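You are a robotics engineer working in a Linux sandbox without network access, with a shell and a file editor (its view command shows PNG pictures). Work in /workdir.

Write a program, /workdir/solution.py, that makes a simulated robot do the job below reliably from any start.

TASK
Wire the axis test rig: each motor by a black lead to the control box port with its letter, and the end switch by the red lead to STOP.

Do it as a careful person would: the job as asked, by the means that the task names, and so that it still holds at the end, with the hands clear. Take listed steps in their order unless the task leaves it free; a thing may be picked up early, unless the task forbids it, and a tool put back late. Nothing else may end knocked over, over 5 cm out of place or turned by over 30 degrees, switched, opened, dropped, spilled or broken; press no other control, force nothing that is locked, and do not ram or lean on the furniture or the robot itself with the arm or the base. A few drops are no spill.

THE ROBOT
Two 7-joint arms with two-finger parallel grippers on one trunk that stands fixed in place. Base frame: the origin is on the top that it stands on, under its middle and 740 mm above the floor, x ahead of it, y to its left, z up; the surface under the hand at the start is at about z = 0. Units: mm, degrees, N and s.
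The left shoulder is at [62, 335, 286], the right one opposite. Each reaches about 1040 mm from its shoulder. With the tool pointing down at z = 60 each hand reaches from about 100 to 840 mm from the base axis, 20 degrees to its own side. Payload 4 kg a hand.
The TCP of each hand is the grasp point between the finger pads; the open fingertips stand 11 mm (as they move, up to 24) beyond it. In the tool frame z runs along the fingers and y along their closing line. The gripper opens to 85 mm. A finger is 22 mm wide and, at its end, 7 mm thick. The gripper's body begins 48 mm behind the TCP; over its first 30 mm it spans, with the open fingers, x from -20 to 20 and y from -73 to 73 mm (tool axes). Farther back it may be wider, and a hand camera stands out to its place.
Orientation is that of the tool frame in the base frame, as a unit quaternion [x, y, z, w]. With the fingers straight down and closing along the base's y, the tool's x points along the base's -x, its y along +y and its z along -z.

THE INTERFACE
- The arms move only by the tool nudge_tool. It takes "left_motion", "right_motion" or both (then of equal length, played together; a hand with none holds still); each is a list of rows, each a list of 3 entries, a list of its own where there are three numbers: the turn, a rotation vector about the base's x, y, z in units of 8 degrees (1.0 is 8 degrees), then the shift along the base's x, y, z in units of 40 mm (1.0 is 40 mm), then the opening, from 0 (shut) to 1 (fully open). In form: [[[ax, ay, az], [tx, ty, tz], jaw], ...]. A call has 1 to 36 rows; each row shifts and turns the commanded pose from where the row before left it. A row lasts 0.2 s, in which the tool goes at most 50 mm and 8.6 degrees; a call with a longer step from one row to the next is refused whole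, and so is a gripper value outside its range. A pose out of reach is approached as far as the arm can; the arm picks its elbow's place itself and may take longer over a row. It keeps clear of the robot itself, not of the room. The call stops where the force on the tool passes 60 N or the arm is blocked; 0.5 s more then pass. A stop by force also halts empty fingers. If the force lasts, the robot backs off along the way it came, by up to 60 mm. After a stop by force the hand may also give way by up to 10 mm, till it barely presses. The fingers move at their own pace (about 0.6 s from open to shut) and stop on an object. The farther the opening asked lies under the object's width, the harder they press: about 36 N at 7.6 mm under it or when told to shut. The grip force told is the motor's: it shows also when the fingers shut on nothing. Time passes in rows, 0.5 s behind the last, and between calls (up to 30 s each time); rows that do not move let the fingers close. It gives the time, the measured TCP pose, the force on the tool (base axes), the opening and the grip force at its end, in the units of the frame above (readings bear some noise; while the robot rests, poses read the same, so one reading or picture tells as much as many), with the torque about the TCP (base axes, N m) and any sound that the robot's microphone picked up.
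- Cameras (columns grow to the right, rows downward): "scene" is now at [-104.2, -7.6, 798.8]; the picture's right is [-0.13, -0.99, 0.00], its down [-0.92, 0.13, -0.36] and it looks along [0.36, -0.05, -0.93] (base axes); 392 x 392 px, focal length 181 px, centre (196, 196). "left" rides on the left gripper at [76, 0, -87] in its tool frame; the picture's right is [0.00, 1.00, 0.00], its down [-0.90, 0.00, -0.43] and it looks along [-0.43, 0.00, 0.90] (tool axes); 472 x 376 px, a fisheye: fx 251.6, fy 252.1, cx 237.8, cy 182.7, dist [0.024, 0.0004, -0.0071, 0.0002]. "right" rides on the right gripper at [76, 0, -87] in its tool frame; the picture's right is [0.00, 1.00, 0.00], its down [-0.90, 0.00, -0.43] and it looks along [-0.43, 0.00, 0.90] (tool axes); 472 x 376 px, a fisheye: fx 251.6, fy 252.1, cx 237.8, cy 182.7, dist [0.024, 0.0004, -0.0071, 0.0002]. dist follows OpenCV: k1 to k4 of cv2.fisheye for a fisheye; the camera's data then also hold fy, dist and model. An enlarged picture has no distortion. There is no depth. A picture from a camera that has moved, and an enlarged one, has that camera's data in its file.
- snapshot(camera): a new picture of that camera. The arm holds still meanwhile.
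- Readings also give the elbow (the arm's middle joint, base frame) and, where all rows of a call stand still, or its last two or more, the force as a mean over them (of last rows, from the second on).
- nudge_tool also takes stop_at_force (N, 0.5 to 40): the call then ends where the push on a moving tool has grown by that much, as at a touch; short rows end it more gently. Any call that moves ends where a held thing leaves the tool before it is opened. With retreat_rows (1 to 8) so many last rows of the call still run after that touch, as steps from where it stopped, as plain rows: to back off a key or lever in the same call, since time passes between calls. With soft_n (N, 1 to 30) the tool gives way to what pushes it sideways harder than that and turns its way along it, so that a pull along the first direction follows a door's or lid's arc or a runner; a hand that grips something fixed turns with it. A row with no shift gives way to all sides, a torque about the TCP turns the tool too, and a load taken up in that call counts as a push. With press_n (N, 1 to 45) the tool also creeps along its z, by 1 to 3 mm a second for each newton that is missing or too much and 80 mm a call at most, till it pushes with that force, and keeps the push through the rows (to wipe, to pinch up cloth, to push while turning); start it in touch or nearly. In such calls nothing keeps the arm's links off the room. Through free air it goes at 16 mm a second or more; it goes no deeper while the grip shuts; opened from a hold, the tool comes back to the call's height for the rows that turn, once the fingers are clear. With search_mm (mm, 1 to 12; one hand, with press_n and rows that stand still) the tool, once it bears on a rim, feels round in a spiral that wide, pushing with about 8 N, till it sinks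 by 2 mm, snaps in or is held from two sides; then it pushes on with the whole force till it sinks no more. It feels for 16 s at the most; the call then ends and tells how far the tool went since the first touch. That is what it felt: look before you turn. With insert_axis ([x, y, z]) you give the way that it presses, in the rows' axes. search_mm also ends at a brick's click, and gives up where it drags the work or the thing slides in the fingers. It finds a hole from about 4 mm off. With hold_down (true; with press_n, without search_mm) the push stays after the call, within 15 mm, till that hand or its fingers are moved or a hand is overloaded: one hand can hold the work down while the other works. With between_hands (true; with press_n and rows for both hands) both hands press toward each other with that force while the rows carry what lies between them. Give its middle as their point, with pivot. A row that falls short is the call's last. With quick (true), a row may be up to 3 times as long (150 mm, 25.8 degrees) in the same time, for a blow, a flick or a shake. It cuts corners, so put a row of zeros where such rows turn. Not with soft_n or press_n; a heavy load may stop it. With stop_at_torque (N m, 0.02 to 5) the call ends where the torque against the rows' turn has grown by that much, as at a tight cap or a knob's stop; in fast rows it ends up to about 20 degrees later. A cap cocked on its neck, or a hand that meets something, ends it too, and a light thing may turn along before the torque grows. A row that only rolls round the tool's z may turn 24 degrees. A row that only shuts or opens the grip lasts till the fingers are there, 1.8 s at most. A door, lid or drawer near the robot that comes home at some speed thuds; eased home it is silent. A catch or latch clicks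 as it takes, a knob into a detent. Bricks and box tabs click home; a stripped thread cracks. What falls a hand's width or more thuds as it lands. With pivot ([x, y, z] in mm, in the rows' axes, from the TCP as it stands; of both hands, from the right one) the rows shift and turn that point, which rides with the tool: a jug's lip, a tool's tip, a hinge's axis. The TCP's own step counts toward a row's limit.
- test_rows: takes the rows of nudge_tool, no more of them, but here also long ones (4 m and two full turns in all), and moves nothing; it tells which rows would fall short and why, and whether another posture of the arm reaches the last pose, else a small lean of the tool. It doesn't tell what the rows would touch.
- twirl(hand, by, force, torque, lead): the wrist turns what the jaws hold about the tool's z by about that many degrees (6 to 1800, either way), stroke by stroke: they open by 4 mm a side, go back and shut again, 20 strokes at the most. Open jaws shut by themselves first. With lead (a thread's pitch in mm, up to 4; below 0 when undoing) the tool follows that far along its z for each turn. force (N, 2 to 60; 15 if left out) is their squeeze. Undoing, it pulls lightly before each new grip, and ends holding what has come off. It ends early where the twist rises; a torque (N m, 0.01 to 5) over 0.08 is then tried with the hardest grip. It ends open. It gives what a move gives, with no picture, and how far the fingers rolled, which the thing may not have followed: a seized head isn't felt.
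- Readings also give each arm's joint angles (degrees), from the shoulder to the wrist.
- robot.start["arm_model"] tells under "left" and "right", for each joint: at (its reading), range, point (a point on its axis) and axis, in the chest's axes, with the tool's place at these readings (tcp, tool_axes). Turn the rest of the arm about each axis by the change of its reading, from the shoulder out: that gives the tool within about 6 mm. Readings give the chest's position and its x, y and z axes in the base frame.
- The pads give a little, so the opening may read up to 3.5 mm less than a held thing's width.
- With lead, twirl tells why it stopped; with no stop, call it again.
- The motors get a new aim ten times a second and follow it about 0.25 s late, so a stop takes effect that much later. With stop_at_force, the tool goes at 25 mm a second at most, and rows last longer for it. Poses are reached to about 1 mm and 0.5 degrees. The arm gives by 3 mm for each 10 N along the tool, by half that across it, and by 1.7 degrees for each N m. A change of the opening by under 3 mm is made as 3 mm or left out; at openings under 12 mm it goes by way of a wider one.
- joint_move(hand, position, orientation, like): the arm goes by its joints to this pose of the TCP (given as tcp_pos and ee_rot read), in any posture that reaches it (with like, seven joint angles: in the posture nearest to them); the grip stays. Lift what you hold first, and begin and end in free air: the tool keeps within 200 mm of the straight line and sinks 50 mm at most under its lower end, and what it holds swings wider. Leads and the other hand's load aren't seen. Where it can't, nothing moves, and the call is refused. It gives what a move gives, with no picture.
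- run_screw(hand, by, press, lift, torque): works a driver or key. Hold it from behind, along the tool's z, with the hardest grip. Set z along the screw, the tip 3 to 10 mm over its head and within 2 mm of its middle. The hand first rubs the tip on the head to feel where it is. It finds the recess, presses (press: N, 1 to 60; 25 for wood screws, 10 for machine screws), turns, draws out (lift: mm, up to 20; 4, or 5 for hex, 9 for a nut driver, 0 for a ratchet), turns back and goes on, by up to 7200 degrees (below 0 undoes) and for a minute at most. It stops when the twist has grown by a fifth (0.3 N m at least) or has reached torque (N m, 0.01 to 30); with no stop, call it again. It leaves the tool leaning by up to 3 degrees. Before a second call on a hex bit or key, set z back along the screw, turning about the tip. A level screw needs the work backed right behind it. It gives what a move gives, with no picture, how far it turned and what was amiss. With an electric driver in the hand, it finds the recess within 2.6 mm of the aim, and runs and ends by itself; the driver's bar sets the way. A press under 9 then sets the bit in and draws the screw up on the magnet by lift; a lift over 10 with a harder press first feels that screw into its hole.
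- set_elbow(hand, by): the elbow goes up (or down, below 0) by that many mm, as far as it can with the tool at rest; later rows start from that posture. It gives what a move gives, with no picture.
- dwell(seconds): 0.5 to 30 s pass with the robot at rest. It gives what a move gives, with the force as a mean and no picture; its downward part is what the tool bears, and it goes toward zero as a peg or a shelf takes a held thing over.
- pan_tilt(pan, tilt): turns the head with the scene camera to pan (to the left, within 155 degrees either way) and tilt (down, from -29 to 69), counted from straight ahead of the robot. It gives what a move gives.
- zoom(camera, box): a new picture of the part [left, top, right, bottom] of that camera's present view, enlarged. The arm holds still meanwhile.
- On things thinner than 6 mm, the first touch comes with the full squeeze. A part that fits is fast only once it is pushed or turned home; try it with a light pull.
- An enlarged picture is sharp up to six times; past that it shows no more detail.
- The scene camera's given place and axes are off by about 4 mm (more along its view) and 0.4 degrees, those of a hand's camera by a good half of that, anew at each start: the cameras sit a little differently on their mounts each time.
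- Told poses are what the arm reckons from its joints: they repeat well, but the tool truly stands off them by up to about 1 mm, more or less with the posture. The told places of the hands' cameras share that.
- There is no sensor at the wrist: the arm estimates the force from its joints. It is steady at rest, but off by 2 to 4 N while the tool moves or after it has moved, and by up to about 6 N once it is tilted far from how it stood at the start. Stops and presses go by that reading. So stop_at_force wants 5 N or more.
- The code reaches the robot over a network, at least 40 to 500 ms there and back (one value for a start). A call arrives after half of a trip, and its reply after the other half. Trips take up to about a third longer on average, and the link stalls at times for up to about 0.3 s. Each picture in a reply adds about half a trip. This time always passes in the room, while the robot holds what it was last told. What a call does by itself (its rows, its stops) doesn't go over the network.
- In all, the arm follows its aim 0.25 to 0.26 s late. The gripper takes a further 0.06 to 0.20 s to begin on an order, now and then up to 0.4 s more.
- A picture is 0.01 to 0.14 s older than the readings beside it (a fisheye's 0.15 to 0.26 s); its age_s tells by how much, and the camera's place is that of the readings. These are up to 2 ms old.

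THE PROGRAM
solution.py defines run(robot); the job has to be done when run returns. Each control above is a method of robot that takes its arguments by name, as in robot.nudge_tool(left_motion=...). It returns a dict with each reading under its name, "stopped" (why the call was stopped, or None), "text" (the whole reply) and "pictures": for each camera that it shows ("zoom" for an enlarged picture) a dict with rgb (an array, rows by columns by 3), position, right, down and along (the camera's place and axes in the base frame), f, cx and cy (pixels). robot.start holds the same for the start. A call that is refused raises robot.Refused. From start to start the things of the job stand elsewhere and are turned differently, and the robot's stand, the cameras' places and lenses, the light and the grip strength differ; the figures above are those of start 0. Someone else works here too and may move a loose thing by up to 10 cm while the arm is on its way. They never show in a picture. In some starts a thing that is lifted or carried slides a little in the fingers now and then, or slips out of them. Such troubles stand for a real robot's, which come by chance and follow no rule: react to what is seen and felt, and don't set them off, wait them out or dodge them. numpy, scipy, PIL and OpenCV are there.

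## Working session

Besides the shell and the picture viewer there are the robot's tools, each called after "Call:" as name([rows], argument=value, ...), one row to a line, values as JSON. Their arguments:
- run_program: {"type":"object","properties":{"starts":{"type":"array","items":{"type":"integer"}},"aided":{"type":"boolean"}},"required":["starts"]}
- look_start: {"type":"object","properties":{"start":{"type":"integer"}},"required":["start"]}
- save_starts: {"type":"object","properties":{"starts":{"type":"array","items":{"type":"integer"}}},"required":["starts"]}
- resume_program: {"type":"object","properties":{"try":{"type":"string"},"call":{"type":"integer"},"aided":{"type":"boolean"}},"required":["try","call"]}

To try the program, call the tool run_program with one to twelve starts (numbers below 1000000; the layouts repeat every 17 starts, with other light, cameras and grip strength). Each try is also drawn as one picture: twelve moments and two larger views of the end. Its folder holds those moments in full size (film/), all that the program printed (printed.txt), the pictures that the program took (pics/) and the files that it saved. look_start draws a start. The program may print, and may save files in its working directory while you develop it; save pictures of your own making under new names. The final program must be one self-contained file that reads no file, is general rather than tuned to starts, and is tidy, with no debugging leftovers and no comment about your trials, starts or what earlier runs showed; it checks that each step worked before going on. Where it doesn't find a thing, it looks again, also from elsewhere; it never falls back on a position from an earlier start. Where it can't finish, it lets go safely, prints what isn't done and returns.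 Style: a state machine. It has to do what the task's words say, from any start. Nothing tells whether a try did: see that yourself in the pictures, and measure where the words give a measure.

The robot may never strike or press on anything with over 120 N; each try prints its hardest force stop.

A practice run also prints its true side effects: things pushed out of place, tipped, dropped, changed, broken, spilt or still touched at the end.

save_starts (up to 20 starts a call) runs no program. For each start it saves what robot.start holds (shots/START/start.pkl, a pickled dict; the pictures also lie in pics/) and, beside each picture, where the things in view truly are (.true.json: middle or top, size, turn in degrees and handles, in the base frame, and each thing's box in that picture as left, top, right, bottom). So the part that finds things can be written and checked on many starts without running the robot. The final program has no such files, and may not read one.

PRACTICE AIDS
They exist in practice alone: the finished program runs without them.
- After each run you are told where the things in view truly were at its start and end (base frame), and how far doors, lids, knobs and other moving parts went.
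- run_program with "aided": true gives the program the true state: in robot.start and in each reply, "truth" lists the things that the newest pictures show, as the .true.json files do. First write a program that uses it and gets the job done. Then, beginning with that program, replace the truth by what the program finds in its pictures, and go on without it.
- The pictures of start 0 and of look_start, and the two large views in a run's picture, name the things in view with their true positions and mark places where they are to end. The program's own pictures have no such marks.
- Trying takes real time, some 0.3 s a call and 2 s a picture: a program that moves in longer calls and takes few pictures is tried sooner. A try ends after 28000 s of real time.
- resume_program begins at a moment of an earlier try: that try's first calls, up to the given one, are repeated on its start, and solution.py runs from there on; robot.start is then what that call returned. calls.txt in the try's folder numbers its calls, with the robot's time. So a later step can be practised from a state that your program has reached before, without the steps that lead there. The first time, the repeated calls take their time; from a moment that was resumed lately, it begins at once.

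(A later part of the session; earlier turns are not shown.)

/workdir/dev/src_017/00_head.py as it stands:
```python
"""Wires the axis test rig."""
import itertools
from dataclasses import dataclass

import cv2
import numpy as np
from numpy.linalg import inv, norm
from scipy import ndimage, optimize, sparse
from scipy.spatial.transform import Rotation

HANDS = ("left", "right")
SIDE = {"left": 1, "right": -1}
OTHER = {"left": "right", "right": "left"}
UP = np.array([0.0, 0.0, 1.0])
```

View /workdir/dev/a.png

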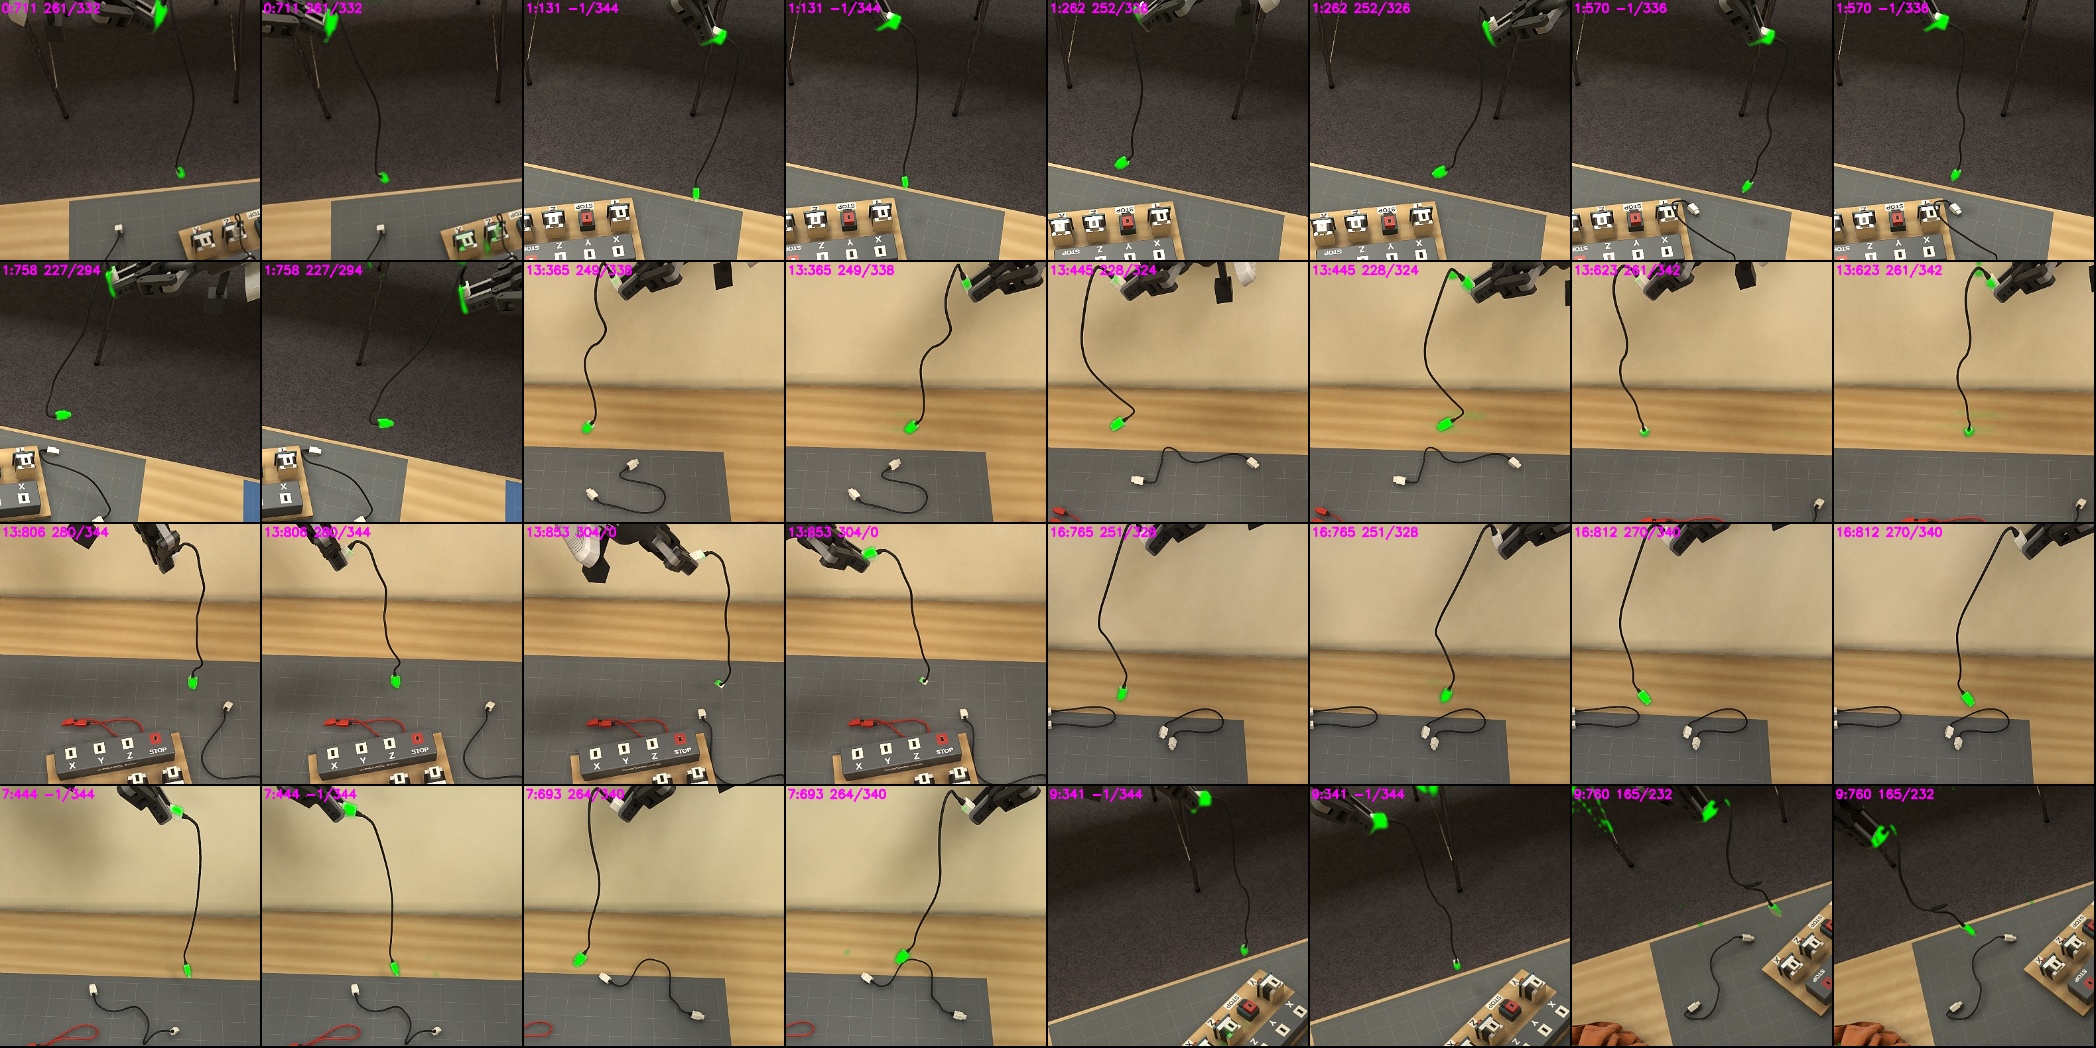

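```bash
cd /workdir; wc -l src/*; cat src/00_head.py src/10_geometry.py src/20_arm.py src/30_motion.py
```

```text
   17 src/00_head.py
   67 src/10_geometry.py
   83 src/20_arm.py
  247 src/30_motion.py
  124 src/40_camera.py
   57 src/45_topview.py
  161 src/50_rig.py
  170 src/55_plug.py
  134 src/57_held.py
  240 src/60_plan.py
   85 src/65_table.py
  534 src/70_job.py
 1919 total
"""Wires the axis test rig."""
import contextlib
import itertools
from dataclasses import dataclass

import cv2
import numpy as np
from numpy.linalg import inv, norm
from scipy import ndimage, optimize, sparse
from scipy.spatial.transform import Rotation

HANDS = ("left", "right")
SIDE = {"left": 1, "right": -1}
OTHER = {"left": "right", "right": "left"}
UP = np.array([0.0, 0.0, 1.0])


# ---------------------------------------------------------------- geometry
# Poses are 4 x 4 matrices in the base frame; lengths are in mm.

def unit(v):
    v = np.asarray(v, float)
    return v / np.maximum(np.linalg.norm(v, axis=-1, keepdims=True), 1e-9)


def heading(degrees):
    """The level unit vector that points that way."""
    a = np.radians(degrees)
    return np.array([np.cos(a), np.sin(a), 0.0])


def pose(point, z, x):
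    """The pose at a point, with this z axis and its x axis as near to x as can be."""
    z = unit(z)
    x = unit(np.asarray(x, float) - z * np.dot(x, z))
    T = np.eye(4)
    T[:3] = np.stack([x, np.cross(z, x), z, point], 1)
    return T


def step(shift=(0, 0, 0), turn=(0, 0, 0)):
    """The pose that is shifted, and turned by a rotation vector in degrees."""
    T = np.eye(4)
    T[:3, :3] = Rotation.from_rotvec(np.asarray(turn, float), degrees=True).as_matrix()
    T[:3, 3] = shift
    return T


def moved(T, shift):
    """The pose T, shifted along the base's axes."""
    return step(shift) @ T


def apply(T, points):
    return np.asarray(points, float) @ np.swapaxes(T[..., :3, :3], -1, -2) + (
        T[:3, 3] if T.ndim == 2 else T[..., None, :3, 3])


def turn_between(A, B):
    """The rotation vector (degrees, base axes) that turns pose A into pose B."""
    return Rotation.from_matrix(B[..., :3, :3] @ np.swapaxes(A[..., :3, :3], -1, -2)).as_rotvec(degrees=True)


def blend(A, B, count, long_way=False):
    """Poses from A (left out) to B: a straight line, an even lean of z and an even roll about z."""
    axis = np.cross(A[:3, 2], B[:3, 2])
    lean = unit(axis) * np.arctan2(norm(axis), A[:3, 2] @ B[:3, 2])
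    x = Rotation.from_rotvec(lean).apply(A[:3, 0])
    roll = np.arctan2(np.cross(x, B[:3, 0]) @ B[:3, 2], x @ B[:3, 0])
    if long_way:
        roll -= 2 * np.pi * np.sign(roll)
    s = np.arange(1, count + 1)[:, None] / count
    T = np.tile(np.eye(4), (count, 1, 1))
    T[:, :3, :3] = (Rotation.from_rotvec(s * lean).as_matrix() @ A[:3, :3]
                    @ Rotation.from_rotvec(s * [0, 0, roll]).as_matrix())
    T[:, :3, 3] = A[:3, 3] + s * (B[:3, 3] - A[:3, 3])
    return T


def box_distance(T, half, points):
    """How far points are from the box with its middle at pose T."""
    d = np.abs((points - T[:3, 3]) @ T[:3, :3]) - half
    return norm(np.maximum(d, 0), axis=-1) + np.minimum(d.max(-1), 0)


# ---------------------------------------------------------------- the arms' model

# Balls (x, y, z, radius) that cover a hand in its tool frame, without the fingertips.
HAND_BALLS = np.array([
    [0, 0, -15, 22], [0, 38, -42, 24], [0, -38, -42, 24], [0, 0, -78, 42], [0, 0, -128, 42],
    [78, 0, -98, 25], [55, 25, -155, 28], [55, -25, -155, 28], [-42, 0, -105, 25],
    [0, 0, -190, 40], [0, 0, -250, 40]], float)
# Balls along an arm: share of the upper arm, share of the forearm, radius.
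ARM_BALLS = np.array([[0, 0, 78], [.25, 0, 58], [.5, 0, 50], [.75, 0, 50], [1, 0, 58],
                      [1, .25, 47], [1, .5, 42], [1, .75, 42], [1, 1, 50]])
RADII = np.r_[ARM_BALLS[:, 2], HAND_BALLS[:, 3]]
# The head's post as boxes: middle and half size.
POST = [((0, 0, 28), (50, 50, 28)), ((5, 0, 82), (55, 28, 26)), ((-15, 0, 450), (35, 22, 350))]


class Arm:
    """Kinematics of one arm, for many postures at a time (radians)."""

    def __init__(self, model, chest):
        self.at = np.radians(model["at"])
        self.low, self.high = np.radians(model["range"]).T
        self.points = np.array(model["point"]) + chest
        self.axes = unit(model["axis"])
        self.tool = pose(np.array(model["tcp"]) + chest, model["tool_axes"][2], model["tool_axes"][0])
        self.skew = np.array([np.cross(np.eye(3), a) for a in self.axes])
        self.column = self.points[1] * np.array([[1, 1, s] for s in (.15, .43, .72)])

    def forward(self, q):
        """Tool poses, and the joints' points and axes."""
        d = (q - self.at)[..., None, None]
        turns = np.eye(3) + np.sin(d) * self.skew + (1 - np.cos(d)) * (self.skew @ self.skew)
        R, t = np.tile(np.eye(3), (len(q), 1, 1)), np.zeros((len(q), 3))
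        points, axes = np.zeros((2, len(q), 7, 3))
        for j in range(7):
            points[:, j], axes[:, j] = R @ self.points[j] + t, R @ self.axes[j]
            R = R @ turns[:, j]
            t = points[:, j] - R @ self.points[j]
        T = np.tile(np.eye(4), (len(q), 1, 1))
        T[:, :3, :3], T[:, :3, 3] = R @ self.tool[:3, :3], R @ self.tool[:3, 3] + t
        return T, points, axes

    def solve(self, q, goals, rounds):
        """Steps postures toward tool poses, shunning the joints' ends. Gives them and how far they miss."""
        for i in range(rounds + 1):
            T, points, axes = self.forward(q)
            error = np.c_[(goals[:, :3, 3] - T[:, :3, 3]) / 300, np.radians(turn_between(T, goals))]
            miss = 300 * norm(error, axis=1)
            if i == rounds:
                return q, miss
            error *= np.minimum(1, 150 / np.maximum(miss, 1e-6))[:, None]
            J = np.concatenate([np.cross(axes, T[:, None, :3, 3] - points) / 300, axes], 2)
            push = 0.3 * (np.maximum(self.low + 0.35 - q, 0) - np.maximum(q - self.high + 0.35, 0))
            Jt = np.swapaxes(J, 1, 2)
            rest = error[..., None] - Jt @ push[..., None]
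            q = q + push + (J @ np.linalg.solve(Jt @ J + 0.002 * np.eye(6), rest))[..., 0]
            q = np.clip(q, self.low, self.high)

    def seeds(self, goals):
        """Elbow-up postures to start the search from, eight for each tool pose."""
        wrist = apply(goals, [[0, 0, -310]])[:, 0] - self.points[1]
        swing = -np.arctan2(wrist[:, 1], wrist[:, 0]) * -self.axes[0, 2]
        shapes = np.radians([[s, 40, t, 95, 0, 45, r] for s, t in ((0, 0), (35, -50), (-35, 50), (0, 180))
                             for r in (-90, 90)])
        q = np.tile(shapes, (len(goals), 1, 1))
        q[..., 0] += swing[:, None]
        return np.clip((q + np.pi) % (2 * np.pi) - np.pi, self.low, self.high)

    def balls(self, q):
        """The middles of the balls that cover the arm and its hand."""
        T, points, _ = self.forward(q)
        shoulder, elbow, wrist = (points[:, None, j] for j in (1, 3, 5))
        links = shoulder + ARM_BALLS[:, :1] * (elbow - shoulder) + ARM_BALLS[:, 1:2] * (wrist - elbow)
        return np.concatenate([links, apply(T, HAND_BALLS[:, :3])], 1)

    def slack(self, q):
        """Degrees to the nearest end of a joint."""
        return np.degrees(np.minimum(q - self.low, self.high - q).min(-1))


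def oddness(q):
    """How far postures are from the plain elbow-up one, as a small cost."""
    return 0.08 * (np.abs(q[:, [0, 2]]).sum(1) + np.abs(q[:, 1] - 0.7))

# ---------------------------------------------------------------- moving

TRAVEL_HEIGHT = 280  # over the arches of plugged leads
ROOM_X = (-190, 720)  # no link goes farther back or ahead than this
OPENING = 85.0
GUARD = 9  # N: more than this on a moving hand means that it has met or caught something


class Setback(Exception):
    """A step did not work; the state machine decides how to go on."""


class Mover:
    """Plans and makes the arms' motions, and keeps the latest readings."""

    def __init__(self, robot):
        self.robot, self.now = robot, robot.start
        chest = np.array(self.now["chest position"])
        self.arms = {h: Arm(self.now["arm_model"][h], chest) for h in HANDS}
        self.jaw = {h: 1.0 for h in HANDS}
        self.post = [(step(middle), np.array(half)) for middle, half in POST]
        self.things = []
        self.still = True
        self.snaps = 0  # how many have been heard

    def tool(self, hand):
        T = step(self.now[hand + "_tcp_pos"])
        T[:3, :3] = Rotation.from_quat(self.now[hand + "_ee_rot"]).as_matrix()
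        return T

    def joints(self, hand):
        return np.radians([self.now[hand + "_joint angles"]])

    def width(self, hand):
        return self.now[hand + "_gripper_width"]

    def force(self, hand):
        return np.array(self.now[hand + "_force"])

    def balls(self, hand):
        return self.arms[hand].balls(self.joints(hand))

    # -- judging

    def clearance(self, hand, q, other):
        """The least gap of each posture to the table, the room, the things and the robot."""
        arm = self.arms[hand]
        balls = arm.balls(q)
        links = len(ARM_BALLS)
        floor = np.r_[np.full(links, 90), np.full(len(HAND_BALLS), -10)]
        gap = np.minimum.reduce([balls[..., 2] - floor, balls[..., 0] - ROOM_X[0], ROOM_X[1] - balls[..., 0]]
                                + [box_distance(T, half, balls) for T, half in self.post + self.things])
        own = np.concatenate([np.tile(arm.column, (len(q), 1, 1)), balls[:, :3]], 1)
        for part, against, radii in ((slice(links, None), own, [48, 48, 48, 65, 50, 50]), (slice(None), other, RADII),
                                     (slice(None), self.arms[OTHER[hand]].column[None], 48)):
            apart = norm(balls[:, part, None] - against[:, None], axis=-1) - radii
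            gap[:, part] = np.minimum(gap[:, part], apart.min(-1))
        return (gap - RADII).min(1)

    def ease(self, hand, q, miss, other):
        """From 0 to 1 for postures that will do, the more the freer; below 0 for the others."""
        arm = self.arms[hand]
        worst = np.minimum(self.clearance(hand, q, other) / 40, (arm.slack(q) - 2) / 20)
        return np.where(miss < 5, np.minimum(worst, 1), -1)

    def trace(self, hand, q, paths, other=None):
        """Follows one path from each posture. Gives the last postures and the paths' ease."""
        other = self.balls(OTHER[hand]) if other is None else other
        other = np.broadcast_to(other, (len(q),) + other.shape[1:])
        q, ease = q.copy(), np.ones(len(q))
        for k in range(paths.shape[1]):
            live = np.flatnonzero(ease > 0)
            if len(live):
                q[live], miss = self.arms[hand].solve(q[live], paths[live, k], 4)
                ease[live] = np.minimum(ease[live], self.ease(hand, q[live], miss, other[live]))
        return q, ease

    def postures(self, hand, paths, other=None):
        """For each path the best posture to begin it in, the posture at its end, and its worth."""
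        arm = self.arms[hand]
        count = len(paths)
        seeds = np.concatenate([arm.seeds(paths[:, 0]), np.tile(self.joints(hand), (count, 1, 1))], 1)
        which = np.repeat(np.arange(count), seeds.shape[1])
        begin, _ = arm.solve(seeds.reshape(-1, 7), paths[which, 0], 22)
        end, ease = self.trace(hand, begin, paths[which], None if other is None else other[which])
        way = np.abs(begin - self.joints(hand)).max(1)
        worth = np.where(ease > 0, 2 + ease - 0.05 * way - (oddness(begin) + oddness(end)) / 2, -1)
        worth = worth.reshape(count, -1)
        best = worth.argmax(1) + seeds.shape[1] * np.arange(count)
        return begin[best], end[best], worth.max(1)

    def rows(self, hand, path, speed=46):
        rows, last = [], self.tool(hand)
        for T in path:
            turn, shift = turn_between(last, T), T[:3, 3] - last[:3, 3]
            n = int(max(1, np.ceil(norm(shift) / speed), np.ceil(norm(turn) / 8.4)))
            rows += [[(turn / n / 8).tolist(), (shift / n / 40).tolist(), self.jaw[hand]]] * n
            last = T
        return rows

    def in_reach(self, hand, path):
        """Asks the robot whether the arm, as it stands, can follow the path."""
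        keep = np.unique(np.linspace(len(path) - 1, 0, min(len(path), 36)).round().astype(int))
        path = np.concatenate([[self.tool(hand)], path[keep]])
        rows = [[(turn_between(A, B) / 8).tolist(), ((B - A)[:3, 3] / 40).tolist(), self.jaw[hand]]
                for A, B in zip(path, path[1:])]
        return "fall short" not in self.robot.test_rows(**{hand + "_motion": rows})["text"]

    # -- acting

    def send(self, hand, rows, **options):
        self.now, self.still = self.robot.nudge_tool(**{hand + "_motion": rows}, **options), False
        self.snaps += "snap" in self.now["text"]

    def rest(self):
        """Lets the arms come fully to rest."""
        if not self.still:
            self.now, self.still = self.robot.dwell(seconds=0.5), True

    def attempt(self, hand, path, speed=46, guard=None):
        """Moves through the poses, stopping at a touch of the guard's force; tells whether it arrived."""
        rows = self.rows(hand, path, speed)
        for k in range(0, len(rows), 36):
            self.send(hand, rows[k:k + 36], **({"stop_at_force": guard} if guard else {}))
            if self.now["stopped"]:
                return False
        tool = self.tool(hand)
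        return norm((path[-1] - tool)[:3, 3]) < 5 and norm(turn_between(path[-1], tool)) < 3

    def follow(self, hand, path, speed=46, guard=None):
        if not self.attempt(hand, path, speed, guard):
            raise Setback(f"the {hand} arm did not arrive ({self.now['stopped'] or 'out of reach'})")

    def settle(self, hand, goal):
        """Takes out what is left of the way to a pose."""
        tool = self.tool(hand)
        if norm((goal - tool)[:3, 3]) > 0.6 or norm(turn_between(tool, goal)) > 0.7:
            self.follow(hand, [goal])

    def freest(self, hand, goals):
        """The first of these poses that the arm can go straight to, or else the freest."""
        paths = np.array([blend(self.tool(hand), goal, 4) for goal in goals])
        _, ease = self.trace(hand, np.repeat(self.joints(hand), len(paths), 0), paths)
        order = np.argsort(-np.minimum(ease, 0.1), kind="stable")
        return goals[next((k for k in order[:4] if self.in_reach(hand, paths[k])), order[0])]

    def set_jaw(self, hand, width):
        self.jaw[hand] = float(min(width / OPENING, 1))
        self.send(hand, [[[0, 0, 0], [0, 0, 0], self.jaw[hand]]])

    def ways_up(self, T):
        """Poses at the height for travel that a hand might rise to, the plainest first."""
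        ways = [UP, -T[:3, 2]] + [UP + slant * heading(a) for slant in (0.25, 0.5) for a in range(0, 360, 45)]
        return [moved(T, way / way[2] * max(0, TRAVEL_HEIGHT - T[2, 3])) for way in ways if way[2] > 0.3]

    def way_up(self, hand, T, q):
        """The first of them that is free from this posture, and the posture there."""
        tops = self.ways_up(T)
        q, ease = self.trace(hand, np.tile(q, (len(tops), 1)), np.array([blend(T, top, 4) for top in tops]))
        best = np.minimum(ease, 0.25).argmax()
        return tops[best], q[best]

    def reach(self, hand, goal, posture):
        """Brings an empty hand to a pose, over the things on the table, in about that posture."""
        start = self.tool(hand)
        top, like = self.way_up(hand, goal, posture)
        near = norm((goal - start)[:3, 3]) < 130 and norm(turn_between(start, goal)) < 100
        corners = [start, goal] if near else [start, self.way_up(hand, start, self.joints(hand))[0], top, goal]
        for long_way in (False, True):
            path = route(corners, long_way)
            end, ease = self.trace(hand, self.joints(hand), path[None])
            if ease[0] > 0.05 and np.abs(end - posture).max() < 0.7 and self.in_reach(hand, path):
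                return self.follow(hand, path)
        if not self.back_off(hand):
            raise Setback(f"the {hand} hand has caught on something")
        try:
            self.now = self.robot.joint_move(
                hand=hand, position=top[:3, 3].tolist(), like=np.degrees(like).tolist(),
                orientation=Rotation.from_matrix(top[:3, :3]).as_quat().tolist())
        except self.robot.Refused as why:
            raise Setback(f"no way for the {hand} arm: {why}")
        self.still = False
        if norm((goal - self.tool(hand))[:3, 3]) > 3:
            self.follow(hand, [goal])

    def back_off(self, hand, guard=GUARD):
        """Raises a hand to the height for travel; tells whether it got there without catching on anything."""
        start = self.tool(hand)
        if start[2, 3] > TRAVEL_HEIGHT - 5:
            return True
        return self.attempt(hand, [self.freest(hand, self.ways_up(start))], 5, guard) or not self.now["stopped"]

    def best_way(self, hand, options, counts, judge):
        """Of ways from the present pose, given as worth and corners, the best that the arm can follow."""
        paths = np.array([sketch(corners, counts) for _, corners in options])
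        _, ease = self.trace(hand, np.repeat(self.joints(hand), len(paths), 0), paths)
        worth = ease + [worth for worth, _ in options] + judge(paths)
        for k in np.argsort(-worth + 99 * (ease <= 0))[:min(5, np.sum(ease > 0))]:
            if self.in_reach(hand, route(options[k][1])):
                return options[k][1]
        raise Setback(f"there is no place that the {hand} arm can get to")

    def go_to_one(self, hand, paths, bonus=0):
        """Brings an empty hand to the beginning of the best path that it can follow; gives its number."""
        begin, _, worth = self.postures(hand, paths)
        worth = np.where(worth > 0, worth + bonus, -np.inf)
        for k in np.argsort(-worth)[:min(4, np.isfinite(worth).sum())]:
            try:
                self.reach(hand, paths[k, 0], begin[k])
            except Setback as why:
                print(why)
                continue
            if paths.shape[1] == 1 or self.in_reach(hand, paths[k, 1:]):
                return k
        raise Setback(f"the {hand} arm has no posture for this")

    def park(self, hand):
        """Takes a hand aside, out of the other's way and out of the head's view."""
        side = SIDE[hand]
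        tool = self.tool(hand)
        if side * tool[1, 3] < 470 or tool[2, 3] < 300:
            spots = [pose((380, side * 500, 340), -UP, heading(a)) for a in range(0, 360, 45)]
            self.go_to_one(hand, np.array(spots)[:, None])
        if self.jaw[hand] < 1:
            self.set_jaw(hand, OPENING)


def route(corners, long_way=False):
    """A path through poses, in steps that the arm takes in one row each; turns may go the long way."""
    parts = []
    for A, B in zip(corners, corners[1:]):
        turn = norm(turn_between(A, B))
        around = long_way and turn > 60
        count = max(norm((B - A)[:3, 3]) / 45, (380 - turn if around else turn) / 8)
        if count > 0.02:
            parts.append(blend(A, B, int(np.ceil(count)), around))
    return np.concatenate(parts) if parts else corners[-1][None]



def sketch(corners, counts, long_way=False):
    """A path through poses in a fixed number of steps."""
    return np.concatenate([corners[0][None]] + [
        blend(A, B, count, long_way and norm(turn_between(A, B)) > 60)
        for A, B, count in zip(corners, corners[1:], counts)])
```

```bash
cd /workdir; cat src/40_camera.py src/45_topview.py src/50_rig.py
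```

```text
# ---------------------------------------------------------------- pictures

CAMERA_IN_TOOL = pose((75.7, 0, -87.1), (-0.43, 0, 0.903), (0, 1, 0))


def camera_pose(camera, data, mover):
    """A hand's camera is placed by its tool, so that the two always agree."""
    if camera in HANDS:
        return mover.tool(camera) @ CAMERA_IN_TOOL
    return pose(data["position"], data["along"], data["right"])


class Picture:
    """An undistorted picture with its camera's pose (x right, y down, z along)."""

    def __init__(self, camera, data, fixes, mover):
        self.camera, self.fixes = camera, fixes
        self.rgb = data["rgb"].astype(np.float32)
        self.told = camera_pose(camera, data, mover)
        self.f, self.middle = data["f"], np.array([data["cx"], data["cy"]]) - 0.5
        self.balls = np.concatenate([mover.balls(hand)[0] for hand in HANDS])
        self.fingers = [box for hand in HANDS for box in finger_boxes(mover.tool(hand), mover.width(hand))]

    @property
    def pose(self):
        return self.told @ self.fixes[self.camera]

    @property
    def eye(self):
        return self.pose[:3, 3]

    def project(self, points, T=None):
        T = self.pose if T is None else T
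        local = (np.asarray(points, float) - T[:3, 3]) @ T[:3, :3]
        return self.f * local[..., :2] / np.maximum(local[..., 2:], 1) + self.middle

    def ray(self, pixel):
        return unit(self.pose[:3, :3] @ np.r_[(np.asarray(pixel) - self.middle) / self.f, 1])

    def sees(self, points, margin=2, boxes=()):
        """Which points are within the frame, and neither behind a finger nor behind one of the boxes."""
        uv = self.project(points)
        seen = ((uv >= margin) & (uv < np.array(self.rgb.shape[1::-1]) - 1 - margin)).all(-1)
        for T, half in [*self.fingers, *boxes]:
            seen &= ~hidden_by(T, half, self.eye, points)
        return seen

    def sample(self, points, image=None):
        """The picture's values at a grid of points."""
        uv = self.project(points).astype(np.float32)
        return cv2.remap(self.rgb if image is None else image, uv, None, cv2.INTER_LINEAR,
                         borderMode=cv2.BORDER_REPLICATE)


def hidden_by(T, half, eye, points):
    """Which points lie behind a box, seen from the eye."""
    origin = (eye - T[:3, 3]) @ T[:3, :3]
    ray = (np.asarray(points) - eye) @ T[:3, :3]
    ray = np.where(np.abs(ray) < 1e-9, 1e-9, ray)
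    a, b = (-half - origin) / ray, (half - origin) / ray
    enter = np.maximum.reduce(list(np.moveaxis(np.minimum(a, b), -1, 0)))
    leave = np.minimum.reduce(list(np.moveaxis(np.maximum(a, b), -1, 0)))
    return (enter < leave) & (enter < 1) & (leave > 0)


def finger_reach(width):
    """How far the fingertips stand beyond the TCP at this opening."""
    return 23.6 - 12.6 * (max(width, 0) / OPENING) ** 2.6


def finger_boxes(tool, width):
    """Boxes round the fingers and the links behind them."""
    tip = finger_reach(width)
    return [(tool @ step((0, side * (width / 2 + y), tip - z)), np.array(half))
            for side in (-1, 1)
            for y, z, half in ((3.5, 19, (11, 3.5, 19)), (9, 24, (8, 6, 17)), (14, 62, (20, 17, 24)))]


def grid(T, half_x, half_y, pitch):
    """Points on the x-y plane of pose T: columns along x, rows along y."""
    x, y = np.meshgrid(np.arange(-half_x, half_x + pitch / 2, pitch), np.arange(-half_y, half_y + pitch / 2, pitch))
    return apply(T, np.stack([x, y, 0 * x], -1))


class Eyes:
    """Takes enlarged pictures, and holds what has been learnt about the cameras' mounts."""

    def __init__(self, robot, mover):
        self.robot, self.mover = robot, mover
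        self.lenses = dict(robot.start["pictures"])
        self.fixes = {camera: np.eye(4) for camera in self.lenses}

    def pixels(self, camera, points):
        """Where points are in a camera's plain picture."""
        lens = self.lenses[camera]
        local = apply(inv(camera_pose(camera, lens, self.mover) @ self.fixes[camera]), points)
        off = np.maximum(norm(local[:, :2], axis=1), 1e-6)
        angle = np.arctan2(off, local[:, 2])
        if lens.get("model") == "fisheye":
            radius = angle * np.polyval([*lens["dist"][::-1], 1], angle ** 2)
        else:
            radius = np.tan(np.minimum(angle, 1.4))
        return lens["f"] * (radius / off)[:, None] * local[:, :2] + [lens["cx"], lens["cy"]]

    def take(self, camera, middle, radius):
        """An enlarged picture of what is within that radius of a point."""
        self.mover.rest()
        size = np.array(self.lenses[camera]["rgb"].shape[1::-1])
        uv = self.pixels(camera, np.array([middle + radius * heading(a) for a in range(0, 360, 30)]))
        half = np.clip(np.ptp(uv, axis=0).max() / 2, size.max() / 12, size.min() / 2)
        centre = np.clip((uv.min(0) + uv.max(0)) / 2, half, size - half)
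        box = np.clip(np.r_[centre - half, centre + half], 0, np.r_[size, size])
        reply = self.robot.zoom(camera=camera, box=box.tolist())
        return Picture(camera, reply["pictures"]["zoom"], self.fixes, self.mover)


def view_pose(target, distance, yaw, lean, aside=0):
    """A tool pose whose camera has the target in clear view.

    With lean 0 the fingers point down; with more, they swing away under the camera."""
    T = pose((0, 0, 0), -UP, heading(yaw)) @ step(turn=(aside, 0, 0)) @ step(turn=(0, lean, 0))
    return moved(T, target - apply(T, CAMERA_IN_TOOL[:3, 3] + distance * unit((-0.25, 0, 1))))


# ---------------------------------------------------------------- views from above

TABLE_MIDDLE, TABLE_HALF = np.array([240.0, 0, 0]), (410, 620)


def ramp(value, low, high):
    return np.clip((value - low) / (high - low), 0, 1)


def disc(diameter):
    return cv2.getStructuringElement(cv2.MORPH_ELLIPSE, (int(diameter) | 1,) * 2)


def redness(rgb):
    """High for red, also under glare; low for orange, wood and grey."""
    r, g, b = np.moveaxis(rgb, -1, 0)
    return (r - g - 1.5 * np.maximum(g - b, 0)) / (r + 20)


class TopView:
    """Pictures laid onto a level plane, and how much each cell looks white, red and black."""

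    def __init__(self, pictures, middle, half, pitch, boxes=()):
        self.points = grid(step(middle), *half, pitch)
        self.pitch = pitch
        self.rgb = np.zeros(self.points.shape, np.float32)
        nearest = np.full(self.points.shape[:2], np.inf)
        for picture in pictures:
            off = np.abs(picture.project(self.points) / picture.rgb.shape[1::-1] - 0.5).max(-1)
            better = (off < nearest) & (off < 0.495)
            better[better] = picture.sees(self.points[better], boxes=boxes)
            self.rgb[better], nearest[better] = picture.sample(self.points)[better], off[better]
        self.seen = np.isfinite(nearest)
        self.rgb[~self.seen] = np.median(self.rgb[self.seen], axis=0) if self.seen.any() else 0
        smooth = cv2.GaussianBlur(self.rgb, (0, 0), 0.7 / pitch)
        r, _, b = smooth.transpose(2, 0, 1) + 8
        ground = cv2.medianBlur(smooth[..., 2].astype(np.uint8), min(int(70 / pitch) | 1, 255)) + 8.0
        self.marks = {
            "white": ramp(b / ground, 1.2, 1.5) * ramp(b / r, 0.52, 0.64),
            "red": ramp(redness(smooth), 0.17, 0.35),
            "black": ramp(1 - r / cv2.morphologyEx(r, cv2.MORPH_CLOSE, disc(12 / pitch)), 0.15, 0.4)}

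    def at(self, image, points):
        """The values of an image of this view under the points."""
        cells = (np.asarray(points)[..., :2] - self.points[0, 0, :2]) / self.pitch
        return ndimage.map_coordinates(image, [cells[..., 1], cells[..., 0]], order=1)


def peaks(image, apart, least):
    """Rows and columns of an image's local maxima, the highest first."""
    rows, columns = np.nonzero((image >= cv2.dilate(image, disc(2 * apart))) & (image > least))
    found = []
    for k in np.argsort(-image[rows, columns]):
        if all(np.hypot(rows[k] - r, columns[k] - c) > apart for r, c in found):
            found.append((rows[k], columns[k]))
    return found

# ---------------------------------------------------------------- the rig
# In the rig's frame x runs along the row of ports and y points from the motors to the control box.

RIG_HALF = np.array([150.0, 95.0, 34.0])
PORTS = np.array([[x, 67.0, 56.0] for x in (-90, -30, 30, 90)])
PART_ROW = {"white": np.array([0, -19.0, 68.0]), "red": np.array([0, -29.0, 50.0])}
PORT_LETTER, PART_LETTER = (39.0, 56.0), (-83.5, 12.0)  # y and z of the letters
SLOT = {"white": (6.6, 13.6), "red": (6.6, 10.6)}
FINE = 1 / 3  # mm in a cell of a close view


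@dataclass(eq=False)
class Socket:
    colour: str
    spot: np.ndarray
    filled: bool = False


def find_box(pictures):
    """The rig's pose and the place of the red port in its row, from pictures of the whole table."""
    view = TopView(pictures, TABLE_MIDDLE + PORTS[0, 2] * UP, TABLE_HALF, 2)
    size = (int(18 / view.pitch),) * 2
    white, red = (cv2.blur(view.marks[colour], size) for colour in ("white", "red"))
    turns = np.array([step(turn=(0, 0, yaw)) for yaw in np.arange(0, 360, 1.0)])
    gaps = (PORTS[1:] + PORTS[:-1]) / 2
    motors = np.linspace([-125, -30, 0], [125, -30, 0], 20)
    best = 0.25, None, None
    for cell in peaks(red, 20 / view.pitch, 0.3)[:40]:
        for k in range(len(PORTS)):
            ports, between, row = (view.at(white, view.points[cell] + apply(turns, spots - PORTS[k]))
                                   for spots in (np.delete(PORTS, k, 0), gaps, motors))
            score = ports.min(1) + 0.3 * ports.mean(1) - between.max(1) + row.mean(1) - 0.3
            if score.max() > best[0]:
                T = turns[score.argmax()]
                best = score.max(), moved(T, (view.points[cell] - apply(T, PORTS[k])) * [1, 1, 0]), k
    return best[1:]


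def slot_scores(picture, T, colour, reach):
    """How well a slot shows at each cell round pose T, and those cells' places."""
    x, y = np.meshgrid(np.arange(-8, 8.1, FINE), np.arange(-10, 10.1, FINE))
    outside = np.maximum(np.abs(x) - SLOT[colour][0] / 2, np.abs(y) - SLOT[colour][1] / 2)
    patch = picture.sample(grid(T, reach[0] + 8, reach[1] + 10, FINE))
    warmth = patch[..., 0] - 0.8 * patch[..., 2]
    scores = cv2.matchTemplate(warmth, ramp(outside, -0.8, 0.8).astype(np.float32), cv2.TM_CCOEFF_NORMED)
    points = grid(T, *reach, FINE)
    return scores * picture.sees(points, margin=10), points


def find_slot(picture, T, colour, reach):
    """The pixel of the middle of the slot that lies near pose T, if it shows clearly."""
    scores, points = slot_scores(picture, T, colour, (reach, reach))
    top = scores > scores.max() - 0.04
    if scores.max() < 0.85 or top.sum() != top[1:-1, 1:-1].sum():
        return None
    return picture.project(np.average(points[top], axis=0, weights=scores[top] - scores.max() + 0.04))


def miss(picture, socket, pixel, rig_pose):
    """By how many mm a slot that was seen at a pixel is off its place."""
    point = apply(rig_pose, socket.spot)
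    return (picture.project(point) - pixel) * norm(point - picture.eye) / picture.f


def letter_shape(picture, T, bright):
    """The letter at pose T, cut out and brought to one size."""
    points = grid(T, 11, 11, FINE)
    if not picture.sees(points[::6, ::6]).all():
        return None
    grey = picture.sample(points).mean(-1)
    low, high = np.percentile(grey[15:-15, 15:-15], (4, 96))
    ink = ramp(grey, low, high) if bright else 1 - ramp(grey, low, high)
    labels, count = ndimage.label(ink > 0.62)
    rim = np.r_[labels[0], labels[-1], labels[:, 0], labels[:, -1]]
    sizes = np.where(np.isin(np.arange(count + 1), np.r_[0, rim]), 0, np.bincount(labels.ravel()))
    cut = ndimage.find_objects(labels)[sizes.argmax() - 1] if sizes.max() * FINE ** 2 > 20 else None
    if cut is None or min(ink[cut].shape) * FINE < 7:
        return None
    shape = cv2.GaussianBlur(cv2.resize(ink[cut], (24, 24)), (0, 0), 1)
    return unit((shape - shape.mean()).ravel())


class Rig:
    """Where the rig and its sockets are."""

    def __init__(self, T, red_port):
        self.pose = T
        self.ports = [Socket("red" if k == red_port else "white", spot.copy()) for k, spot in enumerate(PORTS)]
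        self.parts = []

    @property
    def body(self):
        return self.pose @ step((0, 0, RIG_HALF[2])), RIG_HALF

    def at(self, socket):
        return self.pose @ step(socket.spot)

    def sightings(self, pictures, reach):
        found = [(picture, socket, find_slot(picture, self.at(socket), socket.colour, reach))
                 for picture in pictures for socket in self.ports + self.parts if not socket.filled]
        return [sighting for sighting in found if sighting[2] is not None]

    def find_parts(self, pictures):
        """Finds the sockets of the three motors and the switch along their rows."""
        self.parts = []
        for colour, count in (("white", 3), ("red", 1)):
            row = self.pose @ step(PART_ROW[colour])
            scores = np.sort([slot_scores(picture, row, colour, (140, 6))[0] for picture in pictures], axis=0)
            spots = grid(step(PART_ROW[colour]), 140, 6, FINE)
            cells = peaks(scores[len(pictures) // 2:].mean(0), 30 / FINE, 0.7)[:count]
            self.parts += [Socket(colour, spots[cell]) for cell in cells]
        return len(self.parts) == len(self.ports)

    def calibrate(self, pictures, fixes, reach):
        """Fits the rig's pose, its sockets and the cameras' mounts to the slots in many pictures."""
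        seen = self.sightings(pictures, reach)
        if len(seen) < (8 if fixes else 3):
            return False
        start, spots = self.pose, np.reshape([socket.spot for socket in self.parts], (-1, 3))
        # For each camera: the error of its mount, and that of the arm which carries it.
        errors = [[4, 4, 6] + [0.4] * 3 + [0.01] * 6 if camera == "scene" else
                  [2.5] * 3 + [0.25] * 3 + [0.8] * 3 + [0.15] * 3 for camera in fixes]
        spread = np.r_[30, 30, 3, 10, np.ravel(errors), [3] * spots.size]

        def misses(scaled):
            rig, cameras, shifts = np.split(scaled * spread, [4, 4 + np.size(errors)])
            self.pose = start @ step(rig[:3], (0, 0, rig[3]))
            for socket, spot in zip(self.parts, spots + shifts.reshape(-1, 3)):
                socket.spot = spot
            poses = {}
            for camera, (mount, arm) in zip(fixes, cameras.reshape(-1, 2, 2, 3)):
                fixes[camera], poses[camera] = step(*mount), self.pose @ step(*arm)
            off = [miss(*sighting, poses.get(sighting[0].camera, self.pose)) for sighting in seen]
            return np.r_[np.ravel(off) / 0.4, scaled]

        self.x = optimize.least_squares(misses, np.zeros(len(spread)), loss="soft_l1", ftol=1e-4).x
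        off = self.off = misses(self.x); self.x = self.x * spread; self.off=off[:2*len(seen)]*0.4
        return np.median(np.abs(off)) < 2

    def stands_at(self, T):
        return norm((T - self.pose)[:2, 3]) < 9 and norm(turn_between(T, self.pose)) < 3.5

    def pairs(self, pictures):
        """Each port with the socket that its letter or colour names, the shortest span first."""
        def shapes(socket, place, bright):
            T = self.pose @ step((socket.spot[0], *place))
            found = (letter_shape(picture, T, bright) for picture in pictures)
            return [shape for shape in found if shape is not None]

        ports, motors = ([s for s in row if s.colour == "white"] for row in (self.ports, self.parts))
        letters = [shapes(s, PORT_LETTER, True) for s in ports], [shapes(s, PART_LETTER, False) for s in motors]
        if not all(letters[0] + letters[1]):
            return []
        alike = np.array([[np.median(np.inner(a, b)) for b in letters[1]] for a in letters[0]])
        order = alike.argmax(1)
        if len(set(order)) < len(motors) or alike.max(1).min() < 0.7:
            return []
        found = [(port, motors[k]) for port, k in zip(ports, order)]
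        found.append(tuple(s for s in self.ports + self.parts if s.colour == "red"))
        return sorted(found, key=lambda pair: norm(pair[0].spot - pair[1].spot))
```

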